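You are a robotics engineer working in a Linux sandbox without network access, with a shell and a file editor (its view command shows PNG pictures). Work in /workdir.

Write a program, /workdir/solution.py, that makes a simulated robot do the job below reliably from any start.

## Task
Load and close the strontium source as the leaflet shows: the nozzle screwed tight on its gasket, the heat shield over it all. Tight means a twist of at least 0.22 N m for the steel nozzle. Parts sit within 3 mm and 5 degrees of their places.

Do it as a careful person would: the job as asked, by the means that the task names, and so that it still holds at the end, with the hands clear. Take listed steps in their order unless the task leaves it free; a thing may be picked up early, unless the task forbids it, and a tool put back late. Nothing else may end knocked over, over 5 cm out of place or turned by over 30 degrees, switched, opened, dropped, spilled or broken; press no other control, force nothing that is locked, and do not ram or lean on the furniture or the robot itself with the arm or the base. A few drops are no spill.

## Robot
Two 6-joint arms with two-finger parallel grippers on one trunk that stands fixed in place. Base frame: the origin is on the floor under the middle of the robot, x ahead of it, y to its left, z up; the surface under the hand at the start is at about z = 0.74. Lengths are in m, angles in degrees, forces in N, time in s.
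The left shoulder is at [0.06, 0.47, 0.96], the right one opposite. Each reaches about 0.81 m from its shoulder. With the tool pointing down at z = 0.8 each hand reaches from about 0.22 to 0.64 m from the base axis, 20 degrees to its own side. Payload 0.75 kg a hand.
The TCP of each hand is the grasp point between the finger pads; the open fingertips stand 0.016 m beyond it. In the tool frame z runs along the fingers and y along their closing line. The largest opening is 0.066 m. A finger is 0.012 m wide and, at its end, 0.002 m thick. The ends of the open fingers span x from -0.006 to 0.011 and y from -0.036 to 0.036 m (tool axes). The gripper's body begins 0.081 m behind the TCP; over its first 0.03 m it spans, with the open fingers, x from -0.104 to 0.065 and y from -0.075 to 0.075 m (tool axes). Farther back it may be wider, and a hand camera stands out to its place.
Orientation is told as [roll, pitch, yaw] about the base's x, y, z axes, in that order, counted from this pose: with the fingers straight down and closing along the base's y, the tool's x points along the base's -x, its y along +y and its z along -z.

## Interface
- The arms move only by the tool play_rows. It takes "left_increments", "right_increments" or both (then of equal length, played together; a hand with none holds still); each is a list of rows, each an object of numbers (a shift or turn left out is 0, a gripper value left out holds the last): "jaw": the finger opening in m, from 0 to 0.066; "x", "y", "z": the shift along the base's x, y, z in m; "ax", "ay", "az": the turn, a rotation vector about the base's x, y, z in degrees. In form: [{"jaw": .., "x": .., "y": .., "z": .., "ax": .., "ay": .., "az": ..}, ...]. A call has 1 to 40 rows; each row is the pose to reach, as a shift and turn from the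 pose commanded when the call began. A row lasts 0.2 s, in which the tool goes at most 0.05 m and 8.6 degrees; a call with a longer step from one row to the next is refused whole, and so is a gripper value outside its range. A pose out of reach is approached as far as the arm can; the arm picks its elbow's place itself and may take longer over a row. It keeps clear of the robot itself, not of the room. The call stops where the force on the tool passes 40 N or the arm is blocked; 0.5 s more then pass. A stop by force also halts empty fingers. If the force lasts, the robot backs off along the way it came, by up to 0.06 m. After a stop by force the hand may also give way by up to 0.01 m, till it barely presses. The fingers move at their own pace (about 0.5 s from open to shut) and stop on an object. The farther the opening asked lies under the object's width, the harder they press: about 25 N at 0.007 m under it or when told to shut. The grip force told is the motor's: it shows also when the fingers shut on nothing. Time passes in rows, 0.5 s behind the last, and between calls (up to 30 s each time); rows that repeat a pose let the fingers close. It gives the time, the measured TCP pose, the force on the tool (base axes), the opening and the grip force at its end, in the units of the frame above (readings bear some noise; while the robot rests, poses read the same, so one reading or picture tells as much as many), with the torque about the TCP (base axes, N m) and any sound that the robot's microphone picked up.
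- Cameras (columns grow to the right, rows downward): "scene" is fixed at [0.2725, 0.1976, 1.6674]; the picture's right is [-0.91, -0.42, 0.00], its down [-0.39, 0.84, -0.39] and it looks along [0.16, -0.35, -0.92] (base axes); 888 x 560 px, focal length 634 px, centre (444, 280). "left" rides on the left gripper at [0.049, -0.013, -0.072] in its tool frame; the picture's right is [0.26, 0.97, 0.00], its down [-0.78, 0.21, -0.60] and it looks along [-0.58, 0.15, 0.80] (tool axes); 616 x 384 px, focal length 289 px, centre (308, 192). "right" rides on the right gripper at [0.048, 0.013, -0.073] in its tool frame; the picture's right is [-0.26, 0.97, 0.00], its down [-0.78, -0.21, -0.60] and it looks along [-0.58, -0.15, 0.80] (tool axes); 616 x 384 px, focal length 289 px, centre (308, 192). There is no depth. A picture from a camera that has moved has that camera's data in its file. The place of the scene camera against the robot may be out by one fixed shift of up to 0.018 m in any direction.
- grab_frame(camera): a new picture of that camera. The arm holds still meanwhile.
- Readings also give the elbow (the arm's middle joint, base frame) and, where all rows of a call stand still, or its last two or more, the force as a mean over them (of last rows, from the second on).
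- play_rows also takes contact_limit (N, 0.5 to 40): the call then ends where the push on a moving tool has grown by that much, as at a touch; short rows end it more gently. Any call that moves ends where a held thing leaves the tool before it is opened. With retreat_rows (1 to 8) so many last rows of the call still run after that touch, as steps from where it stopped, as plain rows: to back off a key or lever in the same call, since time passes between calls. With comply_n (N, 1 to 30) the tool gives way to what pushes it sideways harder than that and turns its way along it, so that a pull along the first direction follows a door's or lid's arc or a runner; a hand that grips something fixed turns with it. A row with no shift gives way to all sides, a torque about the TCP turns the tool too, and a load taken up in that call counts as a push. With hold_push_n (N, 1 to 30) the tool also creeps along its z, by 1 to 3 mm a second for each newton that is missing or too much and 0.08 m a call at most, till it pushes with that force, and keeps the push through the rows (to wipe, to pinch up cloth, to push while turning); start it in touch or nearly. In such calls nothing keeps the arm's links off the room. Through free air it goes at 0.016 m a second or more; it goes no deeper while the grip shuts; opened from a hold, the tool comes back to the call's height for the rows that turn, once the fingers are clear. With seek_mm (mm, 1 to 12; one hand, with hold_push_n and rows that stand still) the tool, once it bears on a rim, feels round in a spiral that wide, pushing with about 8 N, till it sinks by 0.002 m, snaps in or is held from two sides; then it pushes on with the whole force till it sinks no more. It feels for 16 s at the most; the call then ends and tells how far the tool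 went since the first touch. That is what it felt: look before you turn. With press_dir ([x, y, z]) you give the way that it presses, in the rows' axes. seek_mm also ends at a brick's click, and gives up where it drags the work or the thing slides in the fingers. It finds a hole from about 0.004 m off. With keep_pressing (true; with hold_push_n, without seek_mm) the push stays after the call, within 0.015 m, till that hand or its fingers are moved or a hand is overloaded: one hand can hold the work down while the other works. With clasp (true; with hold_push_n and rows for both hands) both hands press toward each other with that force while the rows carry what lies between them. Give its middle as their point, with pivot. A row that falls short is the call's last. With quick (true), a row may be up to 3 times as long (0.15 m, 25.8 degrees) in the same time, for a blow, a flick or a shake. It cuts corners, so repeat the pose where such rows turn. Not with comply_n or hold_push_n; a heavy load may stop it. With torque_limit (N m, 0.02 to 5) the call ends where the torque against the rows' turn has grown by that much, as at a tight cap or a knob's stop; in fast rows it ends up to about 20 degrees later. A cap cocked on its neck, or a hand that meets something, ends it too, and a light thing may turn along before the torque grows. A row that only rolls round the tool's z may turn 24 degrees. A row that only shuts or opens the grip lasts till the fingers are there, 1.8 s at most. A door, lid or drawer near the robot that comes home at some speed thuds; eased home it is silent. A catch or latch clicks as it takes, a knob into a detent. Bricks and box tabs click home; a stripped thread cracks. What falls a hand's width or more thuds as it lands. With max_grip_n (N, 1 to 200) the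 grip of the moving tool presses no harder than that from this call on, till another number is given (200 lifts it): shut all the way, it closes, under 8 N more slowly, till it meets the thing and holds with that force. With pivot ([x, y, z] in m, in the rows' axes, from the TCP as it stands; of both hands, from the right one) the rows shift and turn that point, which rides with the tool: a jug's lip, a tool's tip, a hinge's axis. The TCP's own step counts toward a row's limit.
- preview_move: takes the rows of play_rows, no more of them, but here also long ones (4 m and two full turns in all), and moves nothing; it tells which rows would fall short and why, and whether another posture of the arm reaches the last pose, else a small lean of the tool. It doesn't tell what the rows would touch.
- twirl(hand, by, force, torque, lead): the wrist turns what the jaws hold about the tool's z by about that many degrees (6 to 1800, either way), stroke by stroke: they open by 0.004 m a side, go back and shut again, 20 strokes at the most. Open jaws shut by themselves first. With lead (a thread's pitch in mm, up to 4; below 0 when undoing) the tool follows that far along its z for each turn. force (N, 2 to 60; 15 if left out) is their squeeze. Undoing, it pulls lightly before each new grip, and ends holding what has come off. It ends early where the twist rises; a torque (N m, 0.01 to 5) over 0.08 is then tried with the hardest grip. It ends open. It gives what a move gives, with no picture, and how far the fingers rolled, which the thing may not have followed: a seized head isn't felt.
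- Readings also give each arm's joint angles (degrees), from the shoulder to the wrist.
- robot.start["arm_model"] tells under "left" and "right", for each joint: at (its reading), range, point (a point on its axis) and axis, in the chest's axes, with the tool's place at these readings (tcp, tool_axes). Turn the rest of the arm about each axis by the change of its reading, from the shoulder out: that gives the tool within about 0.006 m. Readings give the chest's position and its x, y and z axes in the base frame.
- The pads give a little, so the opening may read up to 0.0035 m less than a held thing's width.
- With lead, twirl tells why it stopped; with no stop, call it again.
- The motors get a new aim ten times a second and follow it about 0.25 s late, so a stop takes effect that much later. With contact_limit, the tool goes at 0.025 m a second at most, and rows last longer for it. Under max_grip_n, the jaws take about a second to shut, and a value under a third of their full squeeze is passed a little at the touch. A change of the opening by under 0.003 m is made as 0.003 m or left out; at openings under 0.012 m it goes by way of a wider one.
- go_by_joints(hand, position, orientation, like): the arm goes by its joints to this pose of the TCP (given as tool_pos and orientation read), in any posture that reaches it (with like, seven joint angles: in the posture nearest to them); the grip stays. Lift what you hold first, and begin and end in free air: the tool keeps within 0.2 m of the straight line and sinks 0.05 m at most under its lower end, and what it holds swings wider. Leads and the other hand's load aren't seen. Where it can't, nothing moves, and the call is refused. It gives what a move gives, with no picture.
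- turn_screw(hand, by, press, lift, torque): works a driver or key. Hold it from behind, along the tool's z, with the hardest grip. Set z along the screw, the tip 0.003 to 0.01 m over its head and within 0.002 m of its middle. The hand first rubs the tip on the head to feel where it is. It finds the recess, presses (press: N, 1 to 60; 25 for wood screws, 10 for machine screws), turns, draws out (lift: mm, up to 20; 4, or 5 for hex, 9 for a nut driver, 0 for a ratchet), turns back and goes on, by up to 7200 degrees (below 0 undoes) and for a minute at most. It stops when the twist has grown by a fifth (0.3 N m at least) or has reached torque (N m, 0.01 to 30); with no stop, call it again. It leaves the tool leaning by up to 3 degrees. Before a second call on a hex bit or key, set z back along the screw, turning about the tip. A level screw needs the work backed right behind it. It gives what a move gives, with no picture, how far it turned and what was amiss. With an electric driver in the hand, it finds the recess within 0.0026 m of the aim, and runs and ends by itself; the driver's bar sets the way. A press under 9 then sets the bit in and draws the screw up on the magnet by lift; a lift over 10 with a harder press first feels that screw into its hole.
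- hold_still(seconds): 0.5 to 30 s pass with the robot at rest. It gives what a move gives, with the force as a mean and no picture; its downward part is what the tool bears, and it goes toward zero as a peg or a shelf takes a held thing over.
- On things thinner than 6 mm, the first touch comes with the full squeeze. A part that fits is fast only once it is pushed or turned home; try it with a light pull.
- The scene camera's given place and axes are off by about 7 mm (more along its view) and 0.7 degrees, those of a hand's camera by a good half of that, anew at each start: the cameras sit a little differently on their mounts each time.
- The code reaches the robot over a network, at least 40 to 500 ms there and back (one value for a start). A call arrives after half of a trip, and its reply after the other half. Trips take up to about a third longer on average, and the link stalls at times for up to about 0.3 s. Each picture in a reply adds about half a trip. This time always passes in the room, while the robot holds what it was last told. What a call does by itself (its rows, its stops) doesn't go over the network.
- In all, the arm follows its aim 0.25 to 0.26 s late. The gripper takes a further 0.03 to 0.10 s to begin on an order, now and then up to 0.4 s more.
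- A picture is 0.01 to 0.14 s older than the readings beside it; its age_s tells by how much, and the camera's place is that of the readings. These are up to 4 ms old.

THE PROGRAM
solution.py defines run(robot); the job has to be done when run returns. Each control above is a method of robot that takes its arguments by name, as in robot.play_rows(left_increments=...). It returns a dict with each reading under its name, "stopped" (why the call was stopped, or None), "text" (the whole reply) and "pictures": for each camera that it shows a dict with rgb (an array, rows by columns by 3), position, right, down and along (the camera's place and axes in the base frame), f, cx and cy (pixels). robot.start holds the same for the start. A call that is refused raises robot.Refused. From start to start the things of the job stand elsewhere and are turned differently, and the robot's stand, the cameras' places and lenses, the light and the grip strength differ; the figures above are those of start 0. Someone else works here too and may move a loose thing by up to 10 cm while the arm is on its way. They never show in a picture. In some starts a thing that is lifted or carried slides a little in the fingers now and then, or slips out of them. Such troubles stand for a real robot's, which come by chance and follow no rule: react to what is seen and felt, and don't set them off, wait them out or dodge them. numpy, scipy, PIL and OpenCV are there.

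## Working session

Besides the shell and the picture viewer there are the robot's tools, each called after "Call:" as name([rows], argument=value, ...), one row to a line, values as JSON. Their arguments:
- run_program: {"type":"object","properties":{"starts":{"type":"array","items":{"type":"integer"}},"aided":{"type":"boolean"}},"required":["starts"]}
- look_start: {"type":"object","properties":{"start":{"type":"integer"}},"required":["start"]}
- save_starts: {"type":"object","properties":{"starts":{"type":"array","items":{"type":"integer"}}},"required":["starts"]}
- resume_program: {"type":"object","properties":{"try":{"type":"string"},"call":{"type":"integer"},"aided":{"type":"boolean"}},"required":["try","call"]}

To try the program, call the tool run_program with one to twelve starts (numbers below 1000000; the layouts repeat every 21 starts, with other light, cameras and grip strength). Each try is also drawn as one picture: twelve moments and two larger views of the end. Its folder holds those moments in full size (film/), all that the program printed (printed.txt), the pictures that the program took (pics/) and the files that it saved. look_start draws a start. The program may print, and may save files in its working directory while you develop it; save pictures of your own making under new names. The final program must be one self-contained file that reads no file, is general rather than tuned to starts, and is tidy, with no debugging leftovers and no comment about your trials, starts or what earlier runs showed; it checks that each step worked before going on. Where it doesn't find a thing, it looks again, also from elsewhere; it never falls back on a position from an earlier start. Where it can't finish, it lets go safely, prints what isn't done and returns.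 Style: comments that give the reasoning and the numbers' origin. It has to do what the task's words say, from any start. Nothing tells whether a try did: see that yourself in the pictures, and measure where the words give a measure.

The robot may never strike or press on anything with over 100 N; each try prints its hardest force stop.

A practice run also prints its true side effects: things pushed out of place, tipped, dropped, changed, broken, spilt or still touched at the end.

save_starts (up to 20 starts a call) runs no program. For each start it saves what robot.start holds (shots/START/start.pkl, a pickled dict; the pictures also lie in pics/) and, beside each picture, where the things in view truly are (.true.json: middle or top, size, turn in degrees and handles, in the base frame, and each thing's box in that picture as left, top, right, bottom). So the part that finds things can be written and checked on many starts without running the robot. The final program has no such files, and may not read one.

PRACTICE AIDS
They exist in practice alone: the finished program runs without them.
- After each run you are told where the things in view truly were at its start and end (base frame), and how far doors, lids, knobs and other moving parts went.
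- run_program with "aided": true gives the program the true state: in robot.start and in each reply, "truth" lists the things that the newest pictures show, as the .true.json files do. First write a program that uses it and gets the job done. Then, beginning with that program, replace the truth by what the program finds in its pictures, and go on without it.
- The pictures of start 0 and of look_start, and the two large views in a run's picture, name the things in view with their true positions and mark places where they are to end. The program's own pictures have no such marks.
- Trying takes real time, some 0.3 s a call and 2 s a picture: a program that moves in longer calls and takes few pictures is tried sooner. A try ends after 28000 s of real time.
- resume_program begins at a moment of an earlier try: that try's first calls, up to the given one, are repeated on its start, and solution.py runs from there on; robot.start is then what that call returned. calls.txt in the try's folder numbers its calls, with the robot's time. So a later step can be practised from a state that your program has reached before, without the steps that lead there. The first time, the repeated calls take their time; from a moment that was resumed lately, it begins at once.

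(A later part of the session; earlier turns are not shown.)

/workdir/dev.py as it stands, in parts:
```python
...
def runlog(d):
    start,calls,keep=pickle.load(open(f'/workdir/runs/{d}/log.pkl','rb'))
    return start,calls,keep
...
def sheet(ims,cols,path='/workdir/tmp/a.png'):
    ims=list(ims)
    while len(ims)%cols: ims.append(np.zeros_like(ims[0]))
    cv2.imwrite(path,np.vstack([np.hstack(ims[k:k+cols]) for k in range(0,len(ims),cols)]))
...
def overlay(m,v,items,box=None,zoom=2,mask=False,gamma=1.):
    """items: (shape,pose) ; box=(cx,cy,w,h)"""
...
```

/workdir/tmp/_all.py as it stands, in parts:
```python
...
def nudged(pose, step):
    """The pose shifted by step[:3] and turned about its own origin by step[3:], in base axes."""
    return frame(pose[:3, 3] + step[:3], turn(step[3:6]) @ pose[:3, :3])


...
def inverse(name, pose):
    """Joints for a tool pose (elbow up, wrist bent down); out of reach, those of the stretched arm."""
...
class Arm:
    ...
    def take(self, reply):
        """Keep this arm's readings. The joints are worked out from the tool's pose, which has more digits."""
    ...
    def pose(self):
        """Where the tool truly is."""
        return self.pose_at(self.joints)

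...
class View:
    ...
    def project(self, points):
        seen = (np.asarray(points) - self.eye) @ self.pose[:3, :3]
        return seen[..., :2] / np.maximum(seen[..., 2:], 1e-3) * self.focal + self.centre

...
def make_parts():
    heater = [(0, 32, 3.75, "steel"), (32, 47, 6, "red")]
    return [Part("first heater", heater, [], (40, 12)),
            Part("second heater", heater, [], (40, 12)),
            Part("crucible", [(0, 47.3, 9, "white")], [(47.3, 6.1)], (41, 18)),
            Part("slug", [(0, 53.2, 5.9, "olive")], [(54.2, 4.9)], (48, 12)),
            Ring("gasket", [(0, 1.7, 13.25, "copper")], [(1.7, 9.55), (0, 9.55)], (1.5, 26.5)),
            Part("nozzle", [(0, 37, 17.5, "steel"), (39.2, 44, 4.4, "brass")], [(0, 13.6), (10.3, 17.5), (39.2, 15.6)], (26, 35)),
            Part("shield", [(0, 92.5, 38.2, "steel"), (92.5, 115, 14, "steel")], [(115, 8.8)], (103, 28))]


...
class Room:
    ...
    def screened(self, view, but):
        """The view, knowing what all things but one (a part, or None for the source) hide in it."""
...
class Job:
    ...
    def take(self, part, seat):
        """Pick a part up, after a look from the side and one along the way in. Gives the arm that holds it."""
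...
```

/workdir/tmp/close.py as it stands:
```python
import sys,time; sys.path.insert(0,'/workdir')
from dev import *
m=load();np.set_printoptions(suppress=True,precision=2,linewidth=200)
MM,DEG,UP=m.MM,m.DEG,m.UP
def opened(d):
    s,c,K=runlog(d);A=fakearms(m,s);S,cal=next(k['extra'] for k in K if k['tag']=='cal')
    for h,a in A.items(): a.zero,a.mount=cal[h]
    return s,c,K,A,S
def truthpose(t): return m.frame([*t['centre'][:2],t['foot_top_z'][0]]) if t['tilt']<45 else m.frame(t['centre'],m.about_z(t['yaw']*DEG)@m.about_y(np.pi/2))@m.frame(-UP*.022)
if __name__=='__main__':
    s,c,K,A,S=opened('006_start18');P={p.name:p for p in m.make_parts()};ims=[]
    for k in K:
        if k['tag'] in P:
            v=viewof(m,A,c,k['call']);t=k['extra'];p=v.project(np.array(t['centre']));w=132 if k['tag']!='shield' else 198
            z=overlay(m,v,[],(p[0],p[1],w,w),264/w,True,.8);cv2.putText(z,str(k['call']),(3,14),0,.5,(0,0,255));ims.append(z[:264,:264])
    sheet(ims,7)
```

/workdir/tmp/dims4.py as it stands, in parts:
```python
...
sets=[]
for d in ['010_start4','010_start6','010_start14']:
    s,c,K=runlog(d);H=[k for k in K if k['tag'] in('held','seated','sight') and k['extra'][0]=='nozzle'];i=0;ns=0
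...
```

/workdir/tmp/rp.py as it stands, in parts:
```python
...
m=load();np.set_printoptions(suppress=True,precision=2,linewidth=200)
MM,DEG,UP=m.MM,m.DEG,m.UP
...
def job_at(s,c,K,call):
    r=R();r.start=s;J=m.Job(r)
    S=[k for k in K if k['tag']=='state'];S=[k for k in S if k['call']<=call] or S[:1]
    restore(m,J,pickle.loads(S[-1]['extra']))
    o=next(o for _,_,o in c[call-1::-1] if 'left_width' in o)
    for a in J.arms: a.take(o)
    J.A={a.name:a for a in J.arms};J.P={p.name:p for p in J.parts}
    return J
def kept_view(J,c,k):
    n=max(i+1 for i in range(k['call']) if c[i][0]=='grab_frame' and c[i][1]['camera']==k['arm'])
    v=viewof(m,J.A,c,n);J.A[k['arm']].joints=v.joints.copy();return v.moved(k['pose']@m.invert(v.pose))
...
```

Call:
resume_program(try="010_start6", call=326, aided=true)

```text
start 6: the program ran to its end; ended at 820 s after 151 calls; force stops 0; side effects: src heater0 is still touched; src nozzle is still touched; picture: runs/011_start6/film.png
truly, at the start (base frame, m): cartridge heater middle [0.569, -0.158, 0.763], turned -168.0 degrees; cartridge heater middle [0.609, -0.091, 0.763], turned 106.0 degrees; white crucible middle [0.539, 0.063, 0.764], turned -129.0 degrees; strontium slug middle [0.42, 0.041, 0.771], turned -58.0 degrees; nozzle gasket middle [0.302, -0.096, 0.759], turned -98.0 degrees; heat shield middle [0.502, -0.348, 0.797], turned 21.0 degrees; steel nozzle middle [0.494, -0.256, 0.757], turned 166.0 degrees; loading block middle [0.39, 0.09, 0.751], turned -58.0 degrees; gasket peg middle [0.302, -0.096, 0.751], turned -98.0 degrees; blue plug middle [0.481, -0.462, 0.746], turned -90.0 degrees; blue patch lead middle [0.371, -0.495, 0.743]; blue plug middle [0.481, -0.528,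 0.746], turned -90.0 degrees
truly, at the end (base frame, m): cartridge heater middle [0.475, -0.112, 0.807], turned -104.0 degrees; cartridge heater middle [0.475, -0.058, 0.806], turned 163.0 degrees; white crucible middle [0.475, -0.085, 0.817], turned -120.0 degrees; strontium slug middle [0.475, -0.085, 0.825], turned -60.0 degrees; heat shield middle [0.502, -0.348, 0.797], turned 21.0 degrees; steel nozzle middle [0.475, -0.085, 0.842], turned -176.0 degrees; gasket peg middle [0.302, -0.096, 0.751], turned -98.0 degrees; loading block middle [0.388, 0.091, 0.751], turned -58.0 degrees; source leaflet middle [0.787, -0.039, 0.873], turned -102.0 degrees; blue plug middle [0.481, -0.462, 0.746], turned -90.0 degrees; blue patch lead middle [0.371, -0.495, 0.743]; blue plug middle [0.481, -0.528, 0.746], turned -90.0 degrees
```

```bash
cd /workdir && sed 's/\[\] *$//; s/^\[[0-9]*\] *//; s/  */ /g' runs/011_start6/log.txt | awk '/==/{n=0} {n++} n<=22 || n%3==0 || !/cmd/' | cut -c1-150 | grep -v "^right_j\|^left_\|chest\|elbow"
```

```text
== grip 0.026000000000000002 0.0044 0 0.0336 33.4 [ 0.5 -3.5 -19.5 -0.9 0.5 -0.6] [-137.0]
cmd 31.0 roll 31.08 lead 0.73 twist -0.06 w 33.6 sq 32.4 [ -1. -2.2 -11.9] [-166.0] 
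cmd 32.0 roll 31.88 lead 0.95 twist -0.18 w 33.4 sq 32.7 [ -1. -2.2 -11.9] [-167.0] 
cmd 33.0 roll 32.88 lead 0.95 twist -0.18 w 33.4 sq 32.7 [ -1. -2.2 -11.9] [-168.0] 
cmd 34.0 roll 33.58 lead 1.19 twist -0.21 w 33.4 sq 32.3 [ -1.1 -2.2 -11.9] [-169.0] 
cmd 35.0 roll 34.58 lead 1.19 twist -0.25 w 33.4 sq 33.0 [ -1.1 -2.1 -11.9] [-169.0] 
cmd 36.0 roll 35.27 lead 1.49 twist -0.28 w 33.4 sq 32.1 [ -1.2 -2.1 -11.9] [-170.0] 
cmd 37.0 roll 36.08 lead 1.69 twist -0.33 w 33.4 sq 32.1 [ -1.1 -2. -12. ] [-171.0] 
cmd 38.0 roll 37.08 lead 1.65 twist -0.39 w 33.4 sq 32.2 [ -1.2 -2. -11.9] [-172.0] 
cmd 39.0 roll 37.68 lead 2.04 twist -0.41 w 33.4 sq 32.5 [ -1.1 -1.9 -12. ] [-172.0] 
cmd 40.0 roll 38.48 lead 2.24 twist -0.45 w 33.4 sq 32.1 [ -1.2 -1.8 -11.9] [-173.0] 
cmd 41.0 roll 39.48 lead 2.20 twist -0.50 w 33.4 sq 32.3 [ -1.1 -1.9 -12. ] [-174.0] 
cmd 42.0 roll 40.28 lead 2.39 twist -0.56 w 33.4 sq 32.2 [ -1.2 -1.8 -12. ] [-174.0] 
== grip 0.026000000000000002 0.0044 15 0.0341 32.9 [ 0.5 -0. -8.1 -0.6 0.5 -0.2] [-174.0]
cmd 15.5 roll 15.18 lead 1.02 twist -0.12 w 34.1 sq 33.3 [ 0.5 -0. -8.2] [-174.0] 
cmd 16.0 roll 15.19 lead 1.54 twist -0.18 w 34.1 sq 32.9 [ 0.5 -0.1 -8.2] [-174.0] 
cmd 16.5 roll 15.20 lead 2.07 twist -0.36 w 34.1 sq 32.6 [ 0.2 -0.5 -8.3] [-174.0] 
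cmd 17.0 roll 15.80 lead 1.85 twist -0.31 w 34.1 sq 33.2 [ 0.1 -0.6 -8.2] [-174.0] 
cmd 17.5 roll 15.99 lead 2.15 twist -0.43 w 34.1 sq 32.6 [ 0.1 -0.6 -8.2] [-174.0] 
cmd 18.0 roll 16.40 lead 2.28 twist -0.48 w 34.1 sq 33.3 [ 0.1 -0.7 -8.3] [-174.0] 
cmd 18.5 roll 16.90 lead 2.27 twist -0.44 w 34.1 sq 32.8 [ 0. -0.8 -8.2] [-174.0] 
cmd 19.0 roll 17.30 lead 2.38 twist -0.44 w 34.1 sq 32.7 [ 0.1 -0.9 -8.1] [-175.0] 
cmd 19.5 roll 18.39 lead 1.75 twist -0.38 w 34.3 sq 33.0 [-0. -0.7 -7.7] [-175.0] 
cmd 20.0 roll 18.99 lead 1.65 twist -0.36 w 34.3 sq 32.6 [-0. -0.8 -7.6] [-175.0] 
cmd 21.0 roll 19.49 lead 2.20 twist -0.43 w 34.3 sq 33.0 [ 0. -0.9 -7.6] [-175.0] 
cmd 22.0 roll 20.59 lead 2.07 twist -0.43 w 34.3 sq 33.2 [ 0.1 -0.7 -7.6] [-175.0] 
cmd 23.0 roll 21.89 lead 1.75 twist -0.29 w 34.3 sq 33.1 [-0.2 -1. -7.3] [-175.0] 
cmd 24.0 roll 22.79 lead 1.87 twist -0.35 w 34.3 sq 32.5 [-0. -0.9 -7.3] [-175.0] 
cmd 25.0 roll 24.29 lead 1.37 twist -0.26 w 34.3 sq 33.4 [-0.7 -1.1 -6.8] [-175.0] 
cmd 26.0 roll 24.99 lead 1.63 twist -0.35 w 34.3 sq 33.1 [-0.6 -1.1 -7. ] [-175.0] 
cmd 27.0 roll 25.79 lead 1.84 twist -0.29 w 34.3 sq 33.4 [-0.5 -1.1 -7. ] [-175.0] 
cmd 28.0 roll 27.20 lead 1.44 twist -0.22 w 34.3 sq 32.8 [-0.7 -1.1 -6.9] [-175.0] 
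cmd 29.0 roll 28.49 lead 1.16 twist -0.17 w 34.3 sq 33.3 [-0.9 -1.3 -6.4] [-175.0] 
cmd 30.0 roll 29.49 lead 1.16 twist -0.20 w 34.3 sq 33.1 [-0.9 -1.2 -6.4] [-175.0] 
cmd 31.0 roll 30.09 lead 1.56 twist -0.21 w 34.3 sq 33.4 [-0.8 -1.2 -6.3] [-175.0] 
cmd 33.0 roll 32.29 lead 1.34 twist -0.13 w 34.1 sq 32.8 [-0.7 -1.3 -6.2] [-175.0] 
cmd 36.0 roll 35.59 lead 1.03 twist -0.05 w 33.8 sq 33.0 [-0.8 -1.3 -5.9] [-175.0] 
cmd 39.0 roll 38.39 lead 1.25 twist -0.14 w 33.6 sq 32.5 [-0.8 -1. -5.7] [-175.0] 
cmd 42.0 roll 40.29 lead 2.18 twist -0.47 w 33.6 sq 33.1 [-0.9 -1.1 -5.7] [-175.0] 
== grip 0.017 0.0044 0 0.0346 33.2 [ 0.4 -2.9 -9.6 -0.6 -0.1 0.3] [-175.0]
cmd 0.5 roll 0.91 lead 0.60 twist 0.03 w 34.6 sq 33.5 [ 0.2 -2.7 -8.2] [-175.0] 
cmd 1.0 roll 1.01 lead 1.05 twist -0.12 w 34.6 sq 32.6 [ 0.4 -2.7 -8.3] [-175.0] 
cmd 1.5 roll 1.61 lead 0.94 twist -0.15 w 34.3 sq 33.1 [ 0.5 -2.5 -8.4] [-175.0] 
cmd 2.0 roll 2.31 lead 0.81 twist -0.03 w 34.3 sq 33.1 [ 0.2 -2.5 -7.8] [-175.0] 
cmd 2.5 roll 2.51 lead 1.12 twist -0.12 w 34.3 sq 32.9 [ 0.4 -2.5 -7.9] [-175.0] 
cmd 3.0 roll 2.91 lead 1.17 twist -0.12 w 34.3 sq 32.5 [ 0.4 -2.4 -7.8] [-175.0] 
cmd 3.5 roll 3.61 lead 1.00 twist -0.16 w 34.3 sq 32.8 [ 0.3 -2.3 -7.8] [-175.0] 
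cmd 4.0 roll 3.81 lead 1.29 twist -0.12 w 34.3 sq 33.1 [ 0.3 -2.2 -7.8] [-175.0] 
cmd 4.5 roll 4.61 lead 0.95 twist -0.10 w 34.3 sq 32.7 [ 0.2 -2.2 -7.8] [-175.0] 
cmd 5.0 roll 5.81 lead 0.34 twist 0.10 w 34.1 sq 33.4 [ 0.2 -2.1 -7.1] [-175.0] 
cmd 6.0 roll 6.41 lead 0.74 twist -0.05 w 34.1 sq 32.7 [ 0.3 -2.1 -7.1] [-175.0] 
cmd 7.0 roll 7.51 lead 0.67 twist -0.03 w 33.8 sq 33.7 [ 0.3 -2. -7.1] [-175.0] 
cmd 8.0 roll 8.51 lead 0.54 twist -0.01 w 33.6 sq 33.0 [ 0.2 -1.8 -7.1] [-175.0] 
cmd 9.0 roll 9.01 lead 1.02 twist -0.08 w 33.6 sq 32.7 [ 0.3 -1.5 -7.1] [-175.0] 
cmd 10.0 roll 9.61 lead 1.41 twist -0.26 w 33.6 sq 32.8 [ 0.2 -1.6 -7.2] [-175.0] 
cmd 11.0 roll 10.01 lead 1.99 twist -0.37 w 33.6 sq 32.9 [ 0. -1.7 -7.2] [-175.0] 
cmd 12.0 roll 10.71 lead 2.29 twist -0.46 w 33.6 sq 32.7 [-0. -1.6 -6.9] [-175.0] 
cmd 13.0 roll 11.01 lead 3.00 twist -0.59 w 33.6 sq 32.8 [ 0. -1.7 -6.9] [-175.0] 
== grip 0.017 0.0044 10 0.0336 32.2 [ 0.2 -0.7 -9.1 -0.2 0.3 -0.1] [-175.0]
cmd 10.5 roll 10.21 lead 1.19 twist -0.13 w 33.6 sq 33.4 [ 0. -0.7 -9. ] [-175.0] 
cmd 11.0 roll 10.41 lead 1.50 twist -0.27 w 33.6 sq 32.5 [-0.1 -1. -8.5] [-175.0] 
cmd 11.5 roll 10.61 lead 1.79 twist -0.24 w 33.6 sq 32.6 [-0. -1. -8.2] [-175.0] 
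cmd 12.0 roll 10.81 lead 2.03 twist -0.33 w 33.6 sq 33.2 [ 0.1 -1.1 -8.4] [-175.0] 
cmd 12.5 roll 10.91 lead 2.44 twist -0.46 w 33.6 sq 33.1 [ 0.1 -1.2 -8.4] [-175.0] 
cmd 13.0 roll 11.91 lead 1.92 twist -0.35 w 33.8 sq 32.5 [-0.1 -1.4 -7.2] [-176.0] 
cmd 13.5 roll 12.21 lead 2.17 twist -0.42 w 33.6 sq 32.8 [-0.1 -1.4 -6.8] [-176.0] 
cmd 14.0 roll 12.31 lead 2.56 twist -0.48 w 33.6 sq 33.1 [ 0.1 -1.5 -7. ] [-176.0] 
cmd 14.5 roll 13.11 lead 2.29 twist -0.46 w 33.8 sq 33.5 [-0.2 -1.5 -6.4] [-175.0] 
cmd 15.0 roll 13.50 lead 2.37 twist -0.43 w 33.8 sq 33.2 [-0.2 -1.6 -6.1] [-175.0] 
cmd 16.0 roll 13.81 lead 3.09 twist -0.50 w 34.1 sq 33.1 [ 0. -1.6 -6.2] [-175.0] 
cmd 17.0 roll 16.11 lead 1.75 twist -0.34 w 34.3 sq 32.6 [-0.5 -1.7 -5.2] [-175.0] 
cmd 18.0 roll 16.80 lead 2.08 twist -0.32 w 34.3 sq 33.0 [-0.5 -1.7 -4.7] [-175.0] 
cmd 19.0 roll 17.51 lead 2.35 twist -0.44 w 34.3 sq 33.2 [-0.3 -1.6 -4.9] [-175.0] 
cmd 20.0 roll 19.00 lead 1.86 twist -0.35 w 34.3 sq 33.2 [-0.3 -1.6 -4.6] [-176.0] 
cmd 21.0 roll 19.70 lead 2.13 twist -0.39 w 34.6 sq 33.3 [-0.1 -1.5 -4.7] [-176.0] 
cmd 22.0 roll 21.29 lead 1.51 twist -0.29 w 34.3 sq 33.0 [-0.1 -1.1 -4.3] [-176.0] 
cmd 23.0 roll 21.90 lead 1.87 twist -0.39 w 34.3 sq 33.1 [-0.1 -1. -4.3] [-176.0] 
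cmd 24.0 roll 22.90 lead 1.86 twist -0.41 w 34.3 sq 33.5 [-0.2 -0.8 -4.1] [-176.0] 
cmd 25.0 roll 24.10 lead 1.64 twist -0.33 w 34.3 sq 33.1 [-0. -0.4 -4.2] [-176.0] 
cmd 26.0 roll 24.80 lead 1.92 twist -0.33 w 34.3 sq 33.3 [-0.2 -0.4 -4.1] [-176.0] 
cmd 28.0 roll 26.80 lead 1.98 twist -0.30 w 34.3 sq 32.8 [-0.2 -0.4 -3.9] [-175.0] 
cmd 31.0 roll 30.40 lead 1.39 twist -0.18 w 34.3 sq 33.5 [ 0.1 -0.2 -4. ] [-175.0] 
cmd 34.0 roll 33.90 lead 0.88 twist -0.15 w 34.1 sq 33.1 [-0.3 -0.6 -3.7] [-175.0] 
cmd 37.0 roll 36.90 lead 0.82 twist -0.02 w 33.6 sq 32.9 [-0.3 -0.4 -3.8] [-175.0] 
== grip 0.017 0.002 20 0.0346 32.6 [-0.1 -1.1 -9.4 -0.8 0.4 -0.1] [-175.0]
cmd 20.5 roll 20.11 lead 0.92 twist -0.12 w 34.6 sq 32.7 [-0.1 -1.2 -9.4] [-175.0] 
cmd 21.0 roll 20.12 lead 1.43 twist -0.26 w 34.6 sq 33.0 [-0.3 -1.3 -9.3] [-175.0] 
cmd 21.5 roll 20.71 lead 1.36 twist -0.22 w 34.6 sq 33.3 [-0.4 -1.7 -8.5] [-175.0] 
cmd 22.0 roll 20.81 lead 1.79 twist -0.34 w 34.6 sq 33.5 [-0.2 -1.7 -8.6] [-175.0] 
cmd 22.5 roll 21.31 lead 1.77 twist -0.33 w 34.6 sq 33.1 [-0.5 -1.8 -8.4] [-175.0] 
cmd 23.0 roll 21.72 lead 1.92 twist -0.39 w 34.6 sq 33.1 [-0.3 -1.8 -8.5] [-175.0] 
cmd 23.5 roll 22.71 lead 1.39 twist -0.26 w 34.8 sq 33.0 [-0.6 -1.8 -8.1] [-175.0] 
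cmd 24.0 roll 22.91 lead 1.69 twist -0.29 w 34.6 sq 33.0 [-0.5 -1.8 -8.1] [-175.0] 
cmd 24.5 roll 23.41 lead 1.70 twist -0.29 w 34.6 sq 33.6 [-0.4 -1.8 -7.8] [-175.0] 
cmd 25.0 roll 23.71 lead 1.90 twist -0.30 w 34.6 sq 32.8 [-0.3 -1.8 -7.9] [-176.0] 
cmd 26.0 roll 24.91 lead 1.69 twist -0.29 w 34.6 sq 33.1 [-0.5 -2. -7.8] [-176.0] 
cmd 27.0 roll 25.61 lead 2.00 twist -0.32 w 34.6 sq 33.5 [-0.5 -2.1 -7.7] [-176.0] 
cmd 28.0 roll 26.91 lead 1.65 twist -0.31 w 34.6 sq 32.5 [-0.5 -2. -7.8] [-176.0] 
cmd 29.0 roll 28.21 lead 1.34 twist -0.21 w 34.6 sq 33.3 [-0.6 -1.8 -7.6] [-176.0] 
cmd 30.0 roll 29.21 lead 1.34 twist -0.30 w 34.6 sq 33.3 [-0.5 -1.5 -7.6] [-176.0] 
cmd 31.0 roll 30.21 lead 1.35 twist -0.21 w 34.6 sq 32.7 [-0.3 -1.3 -7.6] [-176.0] 
cmd 32.0 roll 31.91 lead 0.63 twist -0.06 w 34.3 sq 32.9 [-1. -1.7 -7.2] [-176.0] 
cmd 33.0 roll 32.91 lead 0.62 twist -0.08 w 34.3 sq 32.8 [-0.8 -1.6 -7.1] [-176.0] 
cmd 34.0 roll 33.91 lead 0.75 twist -0.04 w 34.1 sq 33.2 [-0.8 -1.8 -7.2] [-176.0] 
cmd 35.0 roll 34.61 lead 0.98 twist -0.06 w 34.1 sq 33.2 [-1.1 -1.7 -7.2] [-176.0] 
cmd 36.0 roll 36.11 lead 0.47 twist -0.03 w 33.8 sq 33.5 [-1. -1.5 -7.2] [-176.0] 
cmd 38.0 roll 38.51 lead -0.04 twist 0.06 w 33.6 sq 33.0 [-1.3 -1.6 -6.4] [-176.0] 
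cmd 41.0 roll 40.01 lead 1.46 twist -0.23 w 33.6 sq 32.9 [-1. -1.5 -6.3] [-176.0] 
cmd 44.0 roll 42.21 lead 2.17 twist -0.41 w 33.6 sq 32.8 [-1.1 -1.2 -6.4] [-176.0] 
time: 819.6
right_tool_pos: [0.4704, -0.092, 0.8306]
right_orientation: [-0.8, 1.0, 59.7]
right_wrist_force: [-3.7, -2.7, -4.7]
right_mean force: [4.79, 5.42, 0.92]
right_wrist_torque: [0.25, -0.26, 0.39]
right_width: 0.0314
right_finger_force: 18.3
fingers rolled: 7.0
strokes: 1
stopped: the grip shut on nothing
```

```bash
cd /workdir && cat > tmp/t_lead.py <<'E'
from rp import *
d,lo,hi,name=sys.argv[1],int(sys.argv[2]),int(sys.argv[3]),sys.argv[4]
s,c,K=runlog(d);k=[k for k in K if k['tag']=='state' and k['call']<=lo][-1];J=job_at(s,c,K,k['call']);a=J.A[name]
st=a.friction.state;print('mid',st[6:12]/DEG,'half',st[12:]/DEG,'shift',st[:3]/MM,st[3:6]/DEG,'sd',np.sqrt(np.diag(a.friction.doubt))[[7,13]]/DEG)
for i in range(k['call'],hi):
    n,kw,o=c[i];rows=kw.get(name+'_increments')
    if n=='play_rows' and rows:
        A=[m.nudged(a.aim,np.r_[[r[x] for x in 'xyz'],np.array([r['a'+x] for x in 'xyz'])*DEG]) for r in rows];j0=a.joints;a.aim=A[-1];a.take(o)
        Q=np.array([m.inverse(name,x) for x in A])
        if i>=lo: print(i+1,len(rows),'moved',((a.joints-j0)/DEG)[:5].round(2),'lead',(a.lead/DEG)[:5].round(2),'sh aim range %.2f %.2f'%((Q[:,1].min()-j0[1])/DEG,(Q[:,1].max()-j0[1])/DEG),'z %.1f'%(a.pose[2,3]/MM),'q',(a.joints/DEG)[1:3].round())
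E
cd tmp; python3 t_lead.py 010_start6 277 312 right
```

```text
mid [ 0.05  0.38 -0.51 -0.2  -0.23  0.47] half [0.07 0.94 0.47 0.29 0.32 0.16] shift [ 0.33 -0.18  6.89] [-0.73 -0.76  0.28] sd [0.28 0.27]
278 22 moved [ 52.28  84.65 -73.14   0.8   -8.55] lead [ 0.6  -0.45  0.65 -0.91 -1.63] sh aim range 1.54 84.20 z 892.1 q [50. 42.]
279 9 moved [ 0.26  0.41  4.99 -0.53 -5.37] lead [ 0.45 -0.5   1.71 -1.02 -2.3 ] sh aim range -1.75 -0.09 z 862.1 q [51. 47.]
280 2 moved [ 0.02  0.11  0.   -0.25 -0.67] lead [ 0.43 -0.61  1.71 -0.77 -1.63] sh aim range -0.50 -0.50 z 861.0 q [51. 47.]
281 20 moved [-0.94 -0.21  0.52  0.39 -0.84] lead [-0.19 -0.05 -1.77  0.78  1.42] sh aim range -1.81 1.74 z 860.4 q [51. 48.]
282 2 moved [-0.05 -0.28  0.57  0.09 -0.32] lead [-0.2  -0.01 -1.89  0.81  1.47] sh aim range -0.29 -0.29 z 860.2 q [50. 48.]
283 2 moved [-0.01 -0.06  0.1   0.03 -0.13] lead [-0.19  0.05 -1.99  0.78  1.6 ] sh aim range -0.01 -0.01 z 860.3 q [50. 48.]
285 21 moved [ 0.85  1.5  -1.28  0.23  1.31] lead [ 0.47 -2.82  1.67 -0.93 -1.97] sh aim range -1.33 2.25 z 852.1 q [52. 47.]
286 3 moved [ 0.07 -0.11  0.36 -0.05 -0.16] lead [ 0.4  -3.01  1.87 -0.82 -2.2 ] sh aim range -3.12 -3.12 z 851.3 q [52. 48.]
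287 2 moved [-0.04 -0.04 -0.05  0.03 -0.55] lead [ 0.45 -2.97  1.92 -0.85 -1.64] sh aim range -3.01 -3.01 z 851.9 q [52. 47.]
288 20 moved [-0.55  0.17 -0.23 -0.87 -0.07] lead [-0.53 -1.23 -0.97  0.01  1.34] sh aim range -2.60 0.95 z 851.4 q [52. 47.]
289 2 moved [ 0.01 -0.31  0.61 -0.08 -0.43] lead [-0.6  -1.16 -1.13  0.09  1.49] sh aim range -1.47 -1.47 z 851.3 q [52. 48.]
290 2 moved [-0.3  -0.15  0.56 -0.2   0.68] lead [-0.3  -1.01 -1.68  0.29  0.81] sh aim range -1.16 -1.16 z 850.0 q [51. 48.]
292 21 moved [ 0.79  0.2  -1.07  1.22  0.44] lead [ 0.42 -2.57  1.79 -0.96 -1.93] sh aim range -2.37 1.20 z 853.4 q [52. 47.]
293 3 moved [ 0.   -0.06  1.27 -0.03 -0.7 ] lead [ 0.42 -2.81  1.09 -0.87 -1.63] sh aim range -2.87 -2.87 z 847.5 q [52. 49.]
294 2 moved [-0.11  0.01 -0.42 -0.17 -0.59] lead [ 0.52 -2.82  1.51 -0.71 -1.04] sh aim range -2.81 -2.81 z 849.5 q [52. 48.]
295 20 moved [-0.55  0.14 -1.13  0.08  1.07] lead [-0.36 -1.05 -1.47  0.47  1.22] sh aim range -2.45 1.10 z 853.9 q [52. 47.]
296 2 moved [-0.   -0.14  0.26 -0.02 -0.15] lead [-0.42 -1.15 -1.28  0.62  1.1 ] sh aim range -1.28 -1.28 z 853.9 q [52. 47.]
297 2 moved [-0.08 -0.06  0.07 -0.01  0.4 ] lead [-0.34 -1.09 -1.35  0.63  0.7 ] sh aim range -1.15 -1.15 z 854.1 q [51. 47.]
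299 21 moved [ 0.72  0.25 -0.86  0.07  0.45] lead [ 0.45 -2.67  1.97 -0.94 -2.13] sh aim range -2.43 1.14 z 856.1 q [52. 47.]
300 3 moved [ 0.1   0.05  0.86  0.09 -0.45] lead [ 0.35 -3.02  1.67 -0.97 -2.07] sh aim range -2.97 -2.97 z 851.1 q [52. 47.]
301 2 moved [-0.02 -0.15 -0.05 -0.28 -0.45] lead [ 0.37 -2.88  1.72 -0.69 -1.62] sh aim range -3.02 -3.02 z 852.8 q [52. 47.]
302 20 moved [-0.8   0.51 -0.89  0.07  0.52] lead [-0.33 -1.48 -0.27  0.46  0.37] sh aim range -2.50 1.04 z 852.3 q [52. 46.]
303 2 moved [-0.01 -0.59  1.19 -0.01 -0.92] lead [-0.39 -1.13 -1.    0.59  1.02] sh aim range -1.71 -1.71 z 852.0 q [52. 48.]
304 2 moved [-0.04 -0.07  0.56 -0.01 -0.08] lead [-0.35 -1.06 -1.56  0.6   1.09] sh aim range -1.13 -1.13 z 849.8 q [51. 48.]
306 21 moved [ 0.82  0.18 -0.08 -0.04  0.47] lead [ 0.33 -2.58  0.94 -0.85 -1.71] sh aim range -2.40 1.16 z 848.5 q [52. 48.]
307 3 moved [-0.   -0.11  0.4   0.15 -0.1 ] lead [ 0.34 -2.77  1.1  -0.95 -2.  ] sh aim range -2.88 -2.88 z 847.5 q [52. 49.]
308 2 moved [-0.09 -0.02 -0.2  -0.22 -0.96] lead [ 0.42 -2.75  1.3  -0.73 -1.04] sh aim range -2.77 -2.77 z 848.7 q [52. 48.]
309 20 moved [-0.64  0.25 -1.24  0.21  1.14] lead [-0.39 -1.09 -1.33  0.4   0.73] sh aim range -2.37 1.17 z 852.6 q [52. 47.]
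310 2 moved [-0.03 -0.05  0.09  0.05  0.06] lead [-0.43 -1.28 -0.96  0.47  0.39] sh aim range -1.32 -1.32 z 852.6 q [52. 47.]
311 2 moved [-0.02 -0.04  0.   -0.1   0.02] lead [-0.4  -1.24 -0.96  0.57  0.38] sh aim range -1.28 -1.28 z 853.0 q [52. 47.]
```

```bash
cd /workdir && grep -h -A1 "verify" runs/010_start*/log.txt | grep -v "^--" | paste - - | sed 's/truth c.*minus fit/err/; s/  */ /g' | cut -c1-120; cat > tmp/t_ver.py <<'E'
from rp import *
ims=[]
for d,calls in(('010_start6',(145,186,226,430)),('010_start4',(68,158,267,304)),('010_start14',None)):
    s,c,K=runlog(d)
    for k in K:
        if k['tag']=='seated' and (k['call'] in calls if calls else k['extra'][0]!='first heater'):
            J=job_at(s,c,K,k['call']);p=J.P[k['extra'][0]];v=J.room.screened(kept_view(J,c,k),p);P=k['extra'][1];q=v.project(J.room.source[:3,3]+.025*UP);w=130 if p.name!='shield' else 260
            z=overlay(m,v,[(p.shape,P)],(q[0],q[1],w,w),325/w+1e-6,False,.8)[:325,:325].copy();cv2.putText(z,'%s %d %s'%(d[4:],k['call'],p.name),(3,14),0,.5,(0,0,255));ims.append(z)
sheet(ims,4)
E
cd tmp; python3 t_ver.py
```

```text
[65] verify score 0.26 share 0.75 [ 0.4 -0.2 0.4] tilt 0.9	[65] err [ 4.5 -0.3 0.7]
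[105] verify score 0.25 share 0.78 [0.3 0.2 0.3] tilt 0.5	[105] err [ 4.3 -1.1 0.8]
[77] verify score 0.32 share 0.85 [ 0.4 -0.3 0.6] tilt 1.1	[77] err [4.6 1.1 0.3]
[114] verify score 0.17 share 0.65 [ 0.5 -0.2 0.6] tilt 1.0	[114] err [4.5 0.7 0.4]
[152] verify score 0.26 share 0.74 [ 0.6 -0.4 0. ] tilt 1.4	[152] err [4.6 1. 0.8]
[302] verify score 0.44 share 0.52 [-0.6 -0.1 1.3] tilt 0.9	[302] err [4.9 0.8 0.1]
[338] verify score 0.56 share 0.80 [-0.2 -0.4 0.5] tilt 0.7	[338] err [ 4.8 1.2 -0.1]
[65] verify score 0.16 share 0.57 [0.5 0.4 0.4] tilt 1.1	[65] err [-4.2 7.7 0.8]
[114] verify score 0.20 share 0.68 [0.6 0.1 0.5] tilt 1.0	[114] err [-4.9 7.2 0.7]
[169] verify score 0.26 share 0.68 [-0.4 0.1 0.4] tilt 0.7	[169] err [-4.2 7.4 0.7]
[75] verify score 0.24 share 0.66 [-0. 0.2 0.1] tilt 0.3	[75] err [ 1.8 -2.1 1.1]
[128] verify score 0.22 share 0.65 [0.3 0.2 0.4] tilt 1.0	[128] err [ 2.2 -2.7 0.9]
[176] verify score 0.41 share 0.77 [0.4 0.3 0.1] tilt 0.9	[176] err [ 1.9 -2.3 1. ]
[68] verify score 0.16 share 0.57 [0.1 0.4 0.3] tilt 0.7	[68] err [-2. 2.8 0.8]
[112] verify score 0.22 share 0.72 [0.5 0.1 0.4] tilt 0.9	[112] err [-2.6 2.5 0.7]
[158] verify score 0.21 share 0.67 [-0.1 0.6 0.1] tilt 0.5	[158] err [-2.2 2.3 0.8]
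[267] verify score 0.41 share 0.56 [ 0.6 0.6 -8.9] tilt 0.9	[267] err [102.4 -61.6 -68.6]
[304] verify score 0.56 share 0.81 [-0. -0.2 0.4] tilt 0.3	[304] err [-2.3 2.9 0.1]
[366] verify score 0.22 share 0.61 [-0.1 0.2 -0.3] tilt 0.2	[366] err [-2.1 2.6 -1.3]
[495] verify score 0.43 share 0.82 [ 0.6 -0.4 0.9] tilt 0.3	[495] err [-2.8 2.8 -0.6]
[71] verify score 0.19 share 0.68 [ 0.4 -0.4 0.7] tilt 1.2	[71] err [-0.1 1.4 0.1]
[104] verify score 0.22 share 0.70 [0.2 0.1 0.5] tilt 0.3	[104] err [0. 0.8 0.3]
[145] verify score 0.26 share 0.84 [-0.3 -0. 19.3] tilt 1.0	[145] err [ -0. 1. -18.6]
[186] verify score 0.36 share 0.55 [-0.3 0.9 1.6] tilt 1.4	[186] err [ 0.2 0.8 -0.4]
[226] verify score 0.60 share 0.83 [-0.1 -0.2 0.3] tilt 0.8	[226] err [ 0.1 1.3 -0. ]
[275] verify score 0.39 share 0.65 [0.1 0.3 0.1] tilt 0.3	[275] err [-0. 0.9 -1.9]
[430] verify score 0.36 share 0.79 [ 0.1 -0.4 1.6] tilt 0.5	[430] err [ 0.1 1.1 -1.4]
```

View /workdir/tmp/a.png

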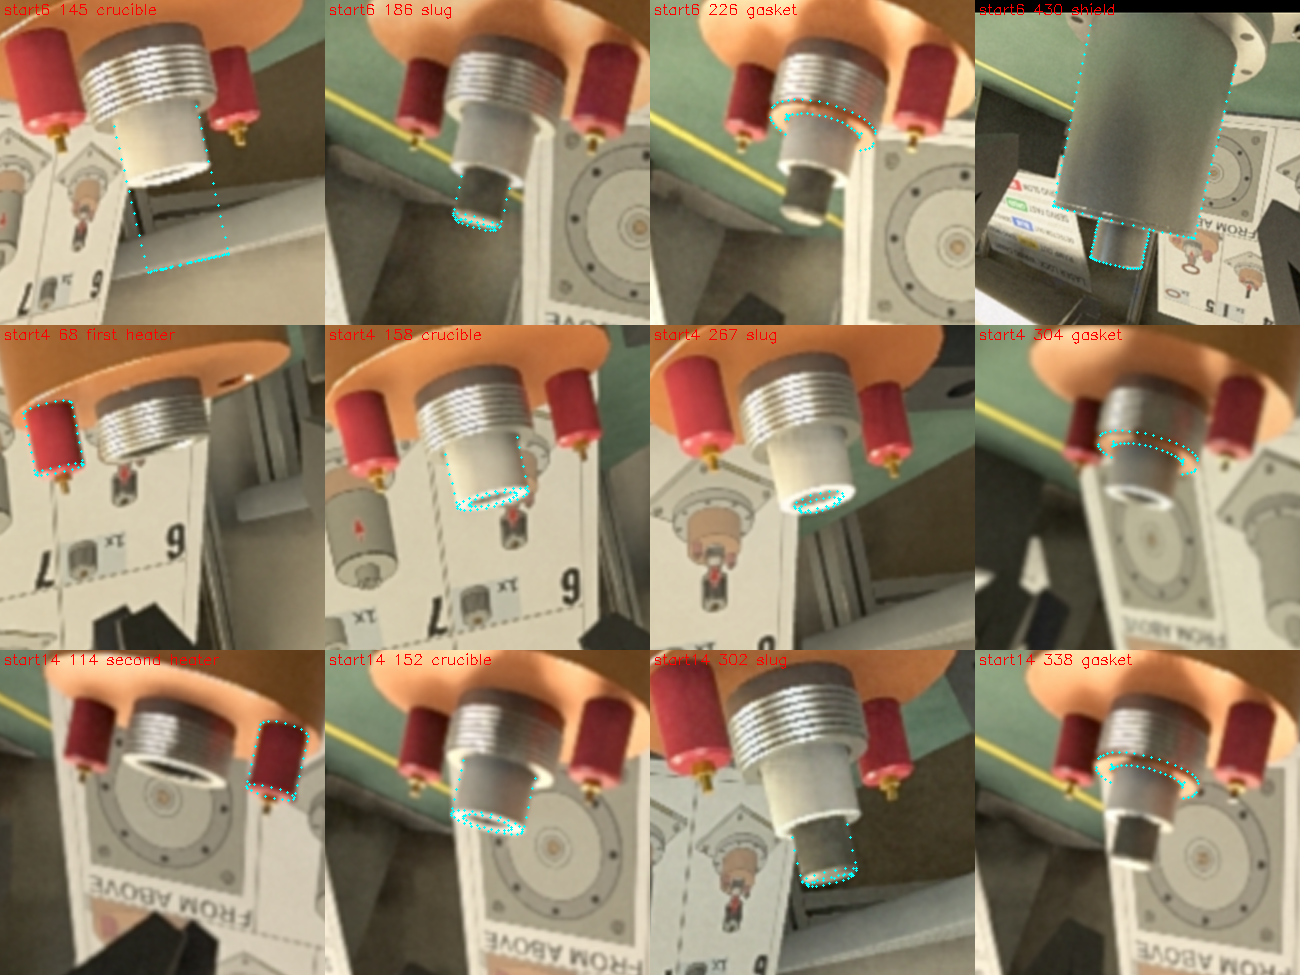

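```bash
cd /workdir && cat tmp/plans.py; python3 tmp/plans.py 0 > tmp/o1.txt 2>&1 & python3 tmp/plans.py 1 > tmp/o2.txt 2>&1; wait; cat tmp/o1.txt tmp/o2.txt | cut -c1-230
```

```text
import sys,json; sys.path.insert(0,'/workdir/tmp')
from close import *
SY=[-.085,-.022,.165,-.034,.058,-.072,-.085,.166,-.09,.11,.08,.016,.055,.028,-.088,.06,.06,-.023,.116,-.032,.06]
def world(i):
    s=pickle.load(open(f'/workdir/shots/{i}/start.pkl','rb'));r=types.SimpleNamespace(start=s);J=m.Job(r);room=J.room
    T={}
    for c in ('scene','left','right'):
        for t in json.load(open(f'/workdir/shots/{i}/pics/000_{c}.true.json'))['things']:
            if 'centre' in t:T[(t['name'],tuple(t['centre']))]=t
    T=list(T.values());room.source=m.frame([.52 if i%21==18 else .47,SY[i%21],m.BODY_TOP])
    lf=next((t for t in T if 'leaflet' in t['name']),None)
    room.leaflet=m.frame([*lf['centre'][:2],m.TABLE],m.about_z((lf['yaw']+90)*DEG)) if lf else m.find_leaflet(m.View(s['pictures']['scene']),room.source)[1]
    for p in J.parts:
        t=next((t for t in T if t['name'].endswith(p.name.split()[-1])),None)
        if t is None: continue
        T.remove(t);J.note(p,truthpose(t) if t['tilt']<45 else m.frame(t['centre'],m.about_z((t['yaw']+180)*DEG)@m.about_y(np.pi/2))@m.frame(-UP*.019))
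    b=next((t for t in T if 'block' in t['name']),None)
    if b: B=m.frame([*b['centre'][:2],m.TABLE],m.about_z(b['yaw']*DEG));room.stands[J.slug]=[[*m.carry(B,[x,0,0])[:2],.024,m.TABLE+.022] for x in np.linspace(-.06,.06,6)]
    return J
if __name__=='__main__':
  for i in range(int(sys.argv[1]),21,2):
    J=world(i);out=[];m.LOG=lambda *a:out.append('%s %s%d %s'%(a[1].split()[0][:4],a[2][0],a[3],a[4][5:]));t0=time.time()
    for p in J.parts:
        seat=J.seat_of(p)
        if p.pose is not None:
            try: m.plan_grasp(J.room,p,seat,J.arms)
            except m.Trouble: out.append(p.name+' NONE')
        p.pose=m.frame(seat.place);J.seated.append(p)
    print(i,' | '.join(out),'%.0fs'%(time.time()-t0))
0 firs r38 5.2 | seco r15 1.3 | cruc r7 0.8 | slug l38 5.8 | gask r7 3.5 | nozz r-75 16.8 | shie r38 3.5 4s
2 firs l22 1.9 | seco l7 0.7 | cruc l30 3.4 | slug l7 1.7 | gask l0 3.3 | nozz l45 5.3 | shie r60 13.2 5s
4 firs l15 2.1 | seco l7 0.8 | cruc l22 2.3 | slug l15 1.9 | gask r30 8.2 | nozz r60 7.7 | shie r38 3.9 4s
6 firs r22 1.2 | seco r30 4.9 | cruc l38 4.8 | slug r22 3.0 | gask r7 3.6 | nozz r82 17.9 | shie r15 0.3 5s
8 firs r38 7.7 | seco l30 4.3 | cruc r22 3.4 | slug r30 7.8 | gask r7 4.0 | nozz r68 8.7 | shie r15 0.3 5s
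10 firs l15 1.7 | seco l7 0.6 | cruc l22 2.3 | slug l7 1.8 | gask l22 5.2 | nozz r45 4.5 | shie r45 5.1 5s
12 firs l15 1.8 | seco l7 0.8 | cruc l30 2.6 | slug l15 2.1 | gask l22 5.1 | nozz l45 11.9 | shie r38 3.8 5s
14 firs r38 8.1 | seco r22 2.8 | cruc r15 0.9 | slug l38 6.0 | gask r7 3.7 | nozz r45 6.8 | shie r15 0.3 5s
16 firs l15 2.5 | seco l22 1.4 | cruc l22 1.6 | slug l15 1.8 | gask r30 8.2 | nozz l45 4.8 | shie r38 3.2 4s
18 firs l15 1.9 | seco l7 0.9 | cruc l30 4.3 | slug l15 2.0 | gask l38 13.0 | nozz l45 5.2 | shie l45 8.0 4s
20 firs r30 2.7 | seco l7 0.7 | cruc l30 2.7 | slug l7 2.2 | gask l15 4.0 | nozz r52 5.5 | shie r38 3.0 4s
1 firs r15 1.1 | seco l22 2.0 | cruc l22 3.4 | slug l22 3.1 | gask r15 5.4 | nozz r82 16.0 | shie r22 2.1 4s
3 firs l30 6.7 | seco l22 1.7 | cruc l30 2.6 | slug r22 3.2 | gask r15 4.7 | nozzle NONE | shie r22 0.6 4s
5 firs r0 9.7 | seco l30 3.1 | cruc l38 4.9 | slug l38 5.2 | gask r7 4.1 | nozz r75 11.3 | shie r15 0.4 5s
7 firs l22 2.0 | seco l7 0.8 | cruc l15 0.9 | slug l7 1.8 | gask l22 7.9 | nozzle NONE | shie l7 0.2 4s
9 firs l7 1.9 | seco l7 0.7 | cruc l7 0.8 | slug l7 1.7 | gask l15 5.0 | nozz r90 21.5 | shie l38 5.5 5s
11 firs r22 1.7 | seco l15 1.0 | cruc l22 1.2 | slug l15 3.3 | gask l22 6.4 | nozz l98 25.0 | shie r30 1.6 4s
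13 firs l22 3.3 | seco r38 7.7 | cruc l15 1.2 | slug l30 4.0 | gask r22 6.3 | nozz l82 13.4 | shie l30 1.1 4s
15 firs l38 7.0 | seco l15 0.8 | cruc l7 1.2 | slug l15 1.9 | gask l22 5.4 | nozz r45 4.3 | shie r38 3.9 5s
17 firs l30 6.3 | seco r22 3.8 | cruc l22 2.7 | slug l22 3.8 | gask r15 5.1 | nozz r52 9.1 | shie l38 4.1 5s
19 firs l30 6.6 | seco l30 2.8 | cruc r15 2.2 | slug l30 4.4 | gask r15 4.8 | nozz r68 9.5 | shie r22 0.7 4s
```

```bash
cd /workdir && cat fake.py; grep -h "at grasp" runs/010_start*/log.txt | sed 's/.*grasp//; s/\] .*/]/' | tr '\n' ' ' | tr -s ' '; python3 -m pyflakes --version
```

```text
"""Kinematics-only stand-in to catch crashes."""
import pickle,sys,numpy as np,os,json
os.chdir('/workdir/tmp');g={};exec(open('/workdir/solution.py').read(),g)
class F:
    class Refused(Exception):pass
    def __init__(s,i):
        s.start=pickle.load(open(f'/workdir/shots/{i}/start.pkl','rb'));s.st=dict(s.start);s.truth=json.load(open(f'/workdir/shots/{i}/pics/000_scene.true.json'))['things'];s.start['truth']=s.truth
        s.A={n:g['Arm'](s,n) for n in g['SIDE']};s.P={n:a.aim for n,a in s.A.items()};s.n=0
    def play_rows(s,**k):
        for n in s.P:
            if n+'_increments' in k:
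                s.st[n+'_width']=max(.012,k[n+'_increments'][0].get('jaw',s.st[n+'_width']));r=k[n+'_increments'][-1];s.n+=len(k[n+'_increments'])*.2+.8
                s.P[n]=P=g['nudged'](s.P[n],np.array([r[a] for a in('x','y','z','ax','ay','az')])*([1]*3+[np.pi/180]*3))
                s.st[n+'_tool_pos']=P[:3,3];s.st[n+'_orientation']=g['Rotation'].from_matrix(P[:3,:3]@g['DOWN']).as_euler('xyz',degrees=True)
        return dict(s.st,pictures={})
    def grab_frame(s,camera):
        p=dict(s.start['pictures'][camera])
        if camera in s.P: C=s.P[camera]@s.A[camera].given_mount;p.update(position=C[:3,3],right=C[:3,0],down=C[:3,1],along=C[:3,2])
        return dict(pictures={camera:p},truth=s.truth)
g['Job'].calibrate=lambda s:None
g['Job'].check_grip=staticmethod(lambda a:None)
fr,fh=g['fit_resting'],g['fit_held']
def fit_resting(v,p,guess,reach): fr(v,p,guess,reach);return 1,g['Fit'](guess,None,1,100)
def fit_held(v,p,tool,hold): fh(v,p,tool,hold);return 1,g['Fit'](tool@hold,None,1,100)
g['fit_resting'],g['fit_held']=fit_resting,fit_held
g['Job'].verify=lambda s,o,p,seat:setattr(p,'pose',g['frame'](seat.place)) or True
g['Friction'].lead=lambda s,j,w:np.zeros(6)
f=F(int(sys.argv[1]));g['run'](f);print('time',f.n)
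 [ 1.2 -0.1 1.5] [ 0.8 0.5 -0.5] [ 0.6 -1.2 0.2] [-0.7 -1.2 -0.4] [-0.4 0. -0.5] [-0.9 -2. 0.4] [ 2. -0.7 -0.4] [ 13.7 -4.2 -33. ] [-1.3 0.3 0. ] [ 0.2 0.5 -0.6] [2. 0.2 0.4] [-1. 0.5 -0. ] [ 0.9 -0.3 -0.3] [-1.7 0.4 1.1] [ 0.9 -1.2 -0.5] [ 1.1 -0.7 0.9] [ 0.2 -0.2 -0.2] [0.2 0.1 0.4] [0.9 0.1 0.2] [ 1.8 0. -0.7] [ 1.2 -0.9 -0.6] [-0.3 -0.2 -1.4] [1.1 0.5 1.1] [ 1. 0.6 -0.4] [ 1.4 -1.6 -1.3] [ 0.1 -1.3 -0.5] [0.4 3.1 0.7] [-4.8 -1.1 -2. ] [3.1 3.6 0.4] [-0. -2.3 -0.9] 
python3.13: No module named pyflakes
```

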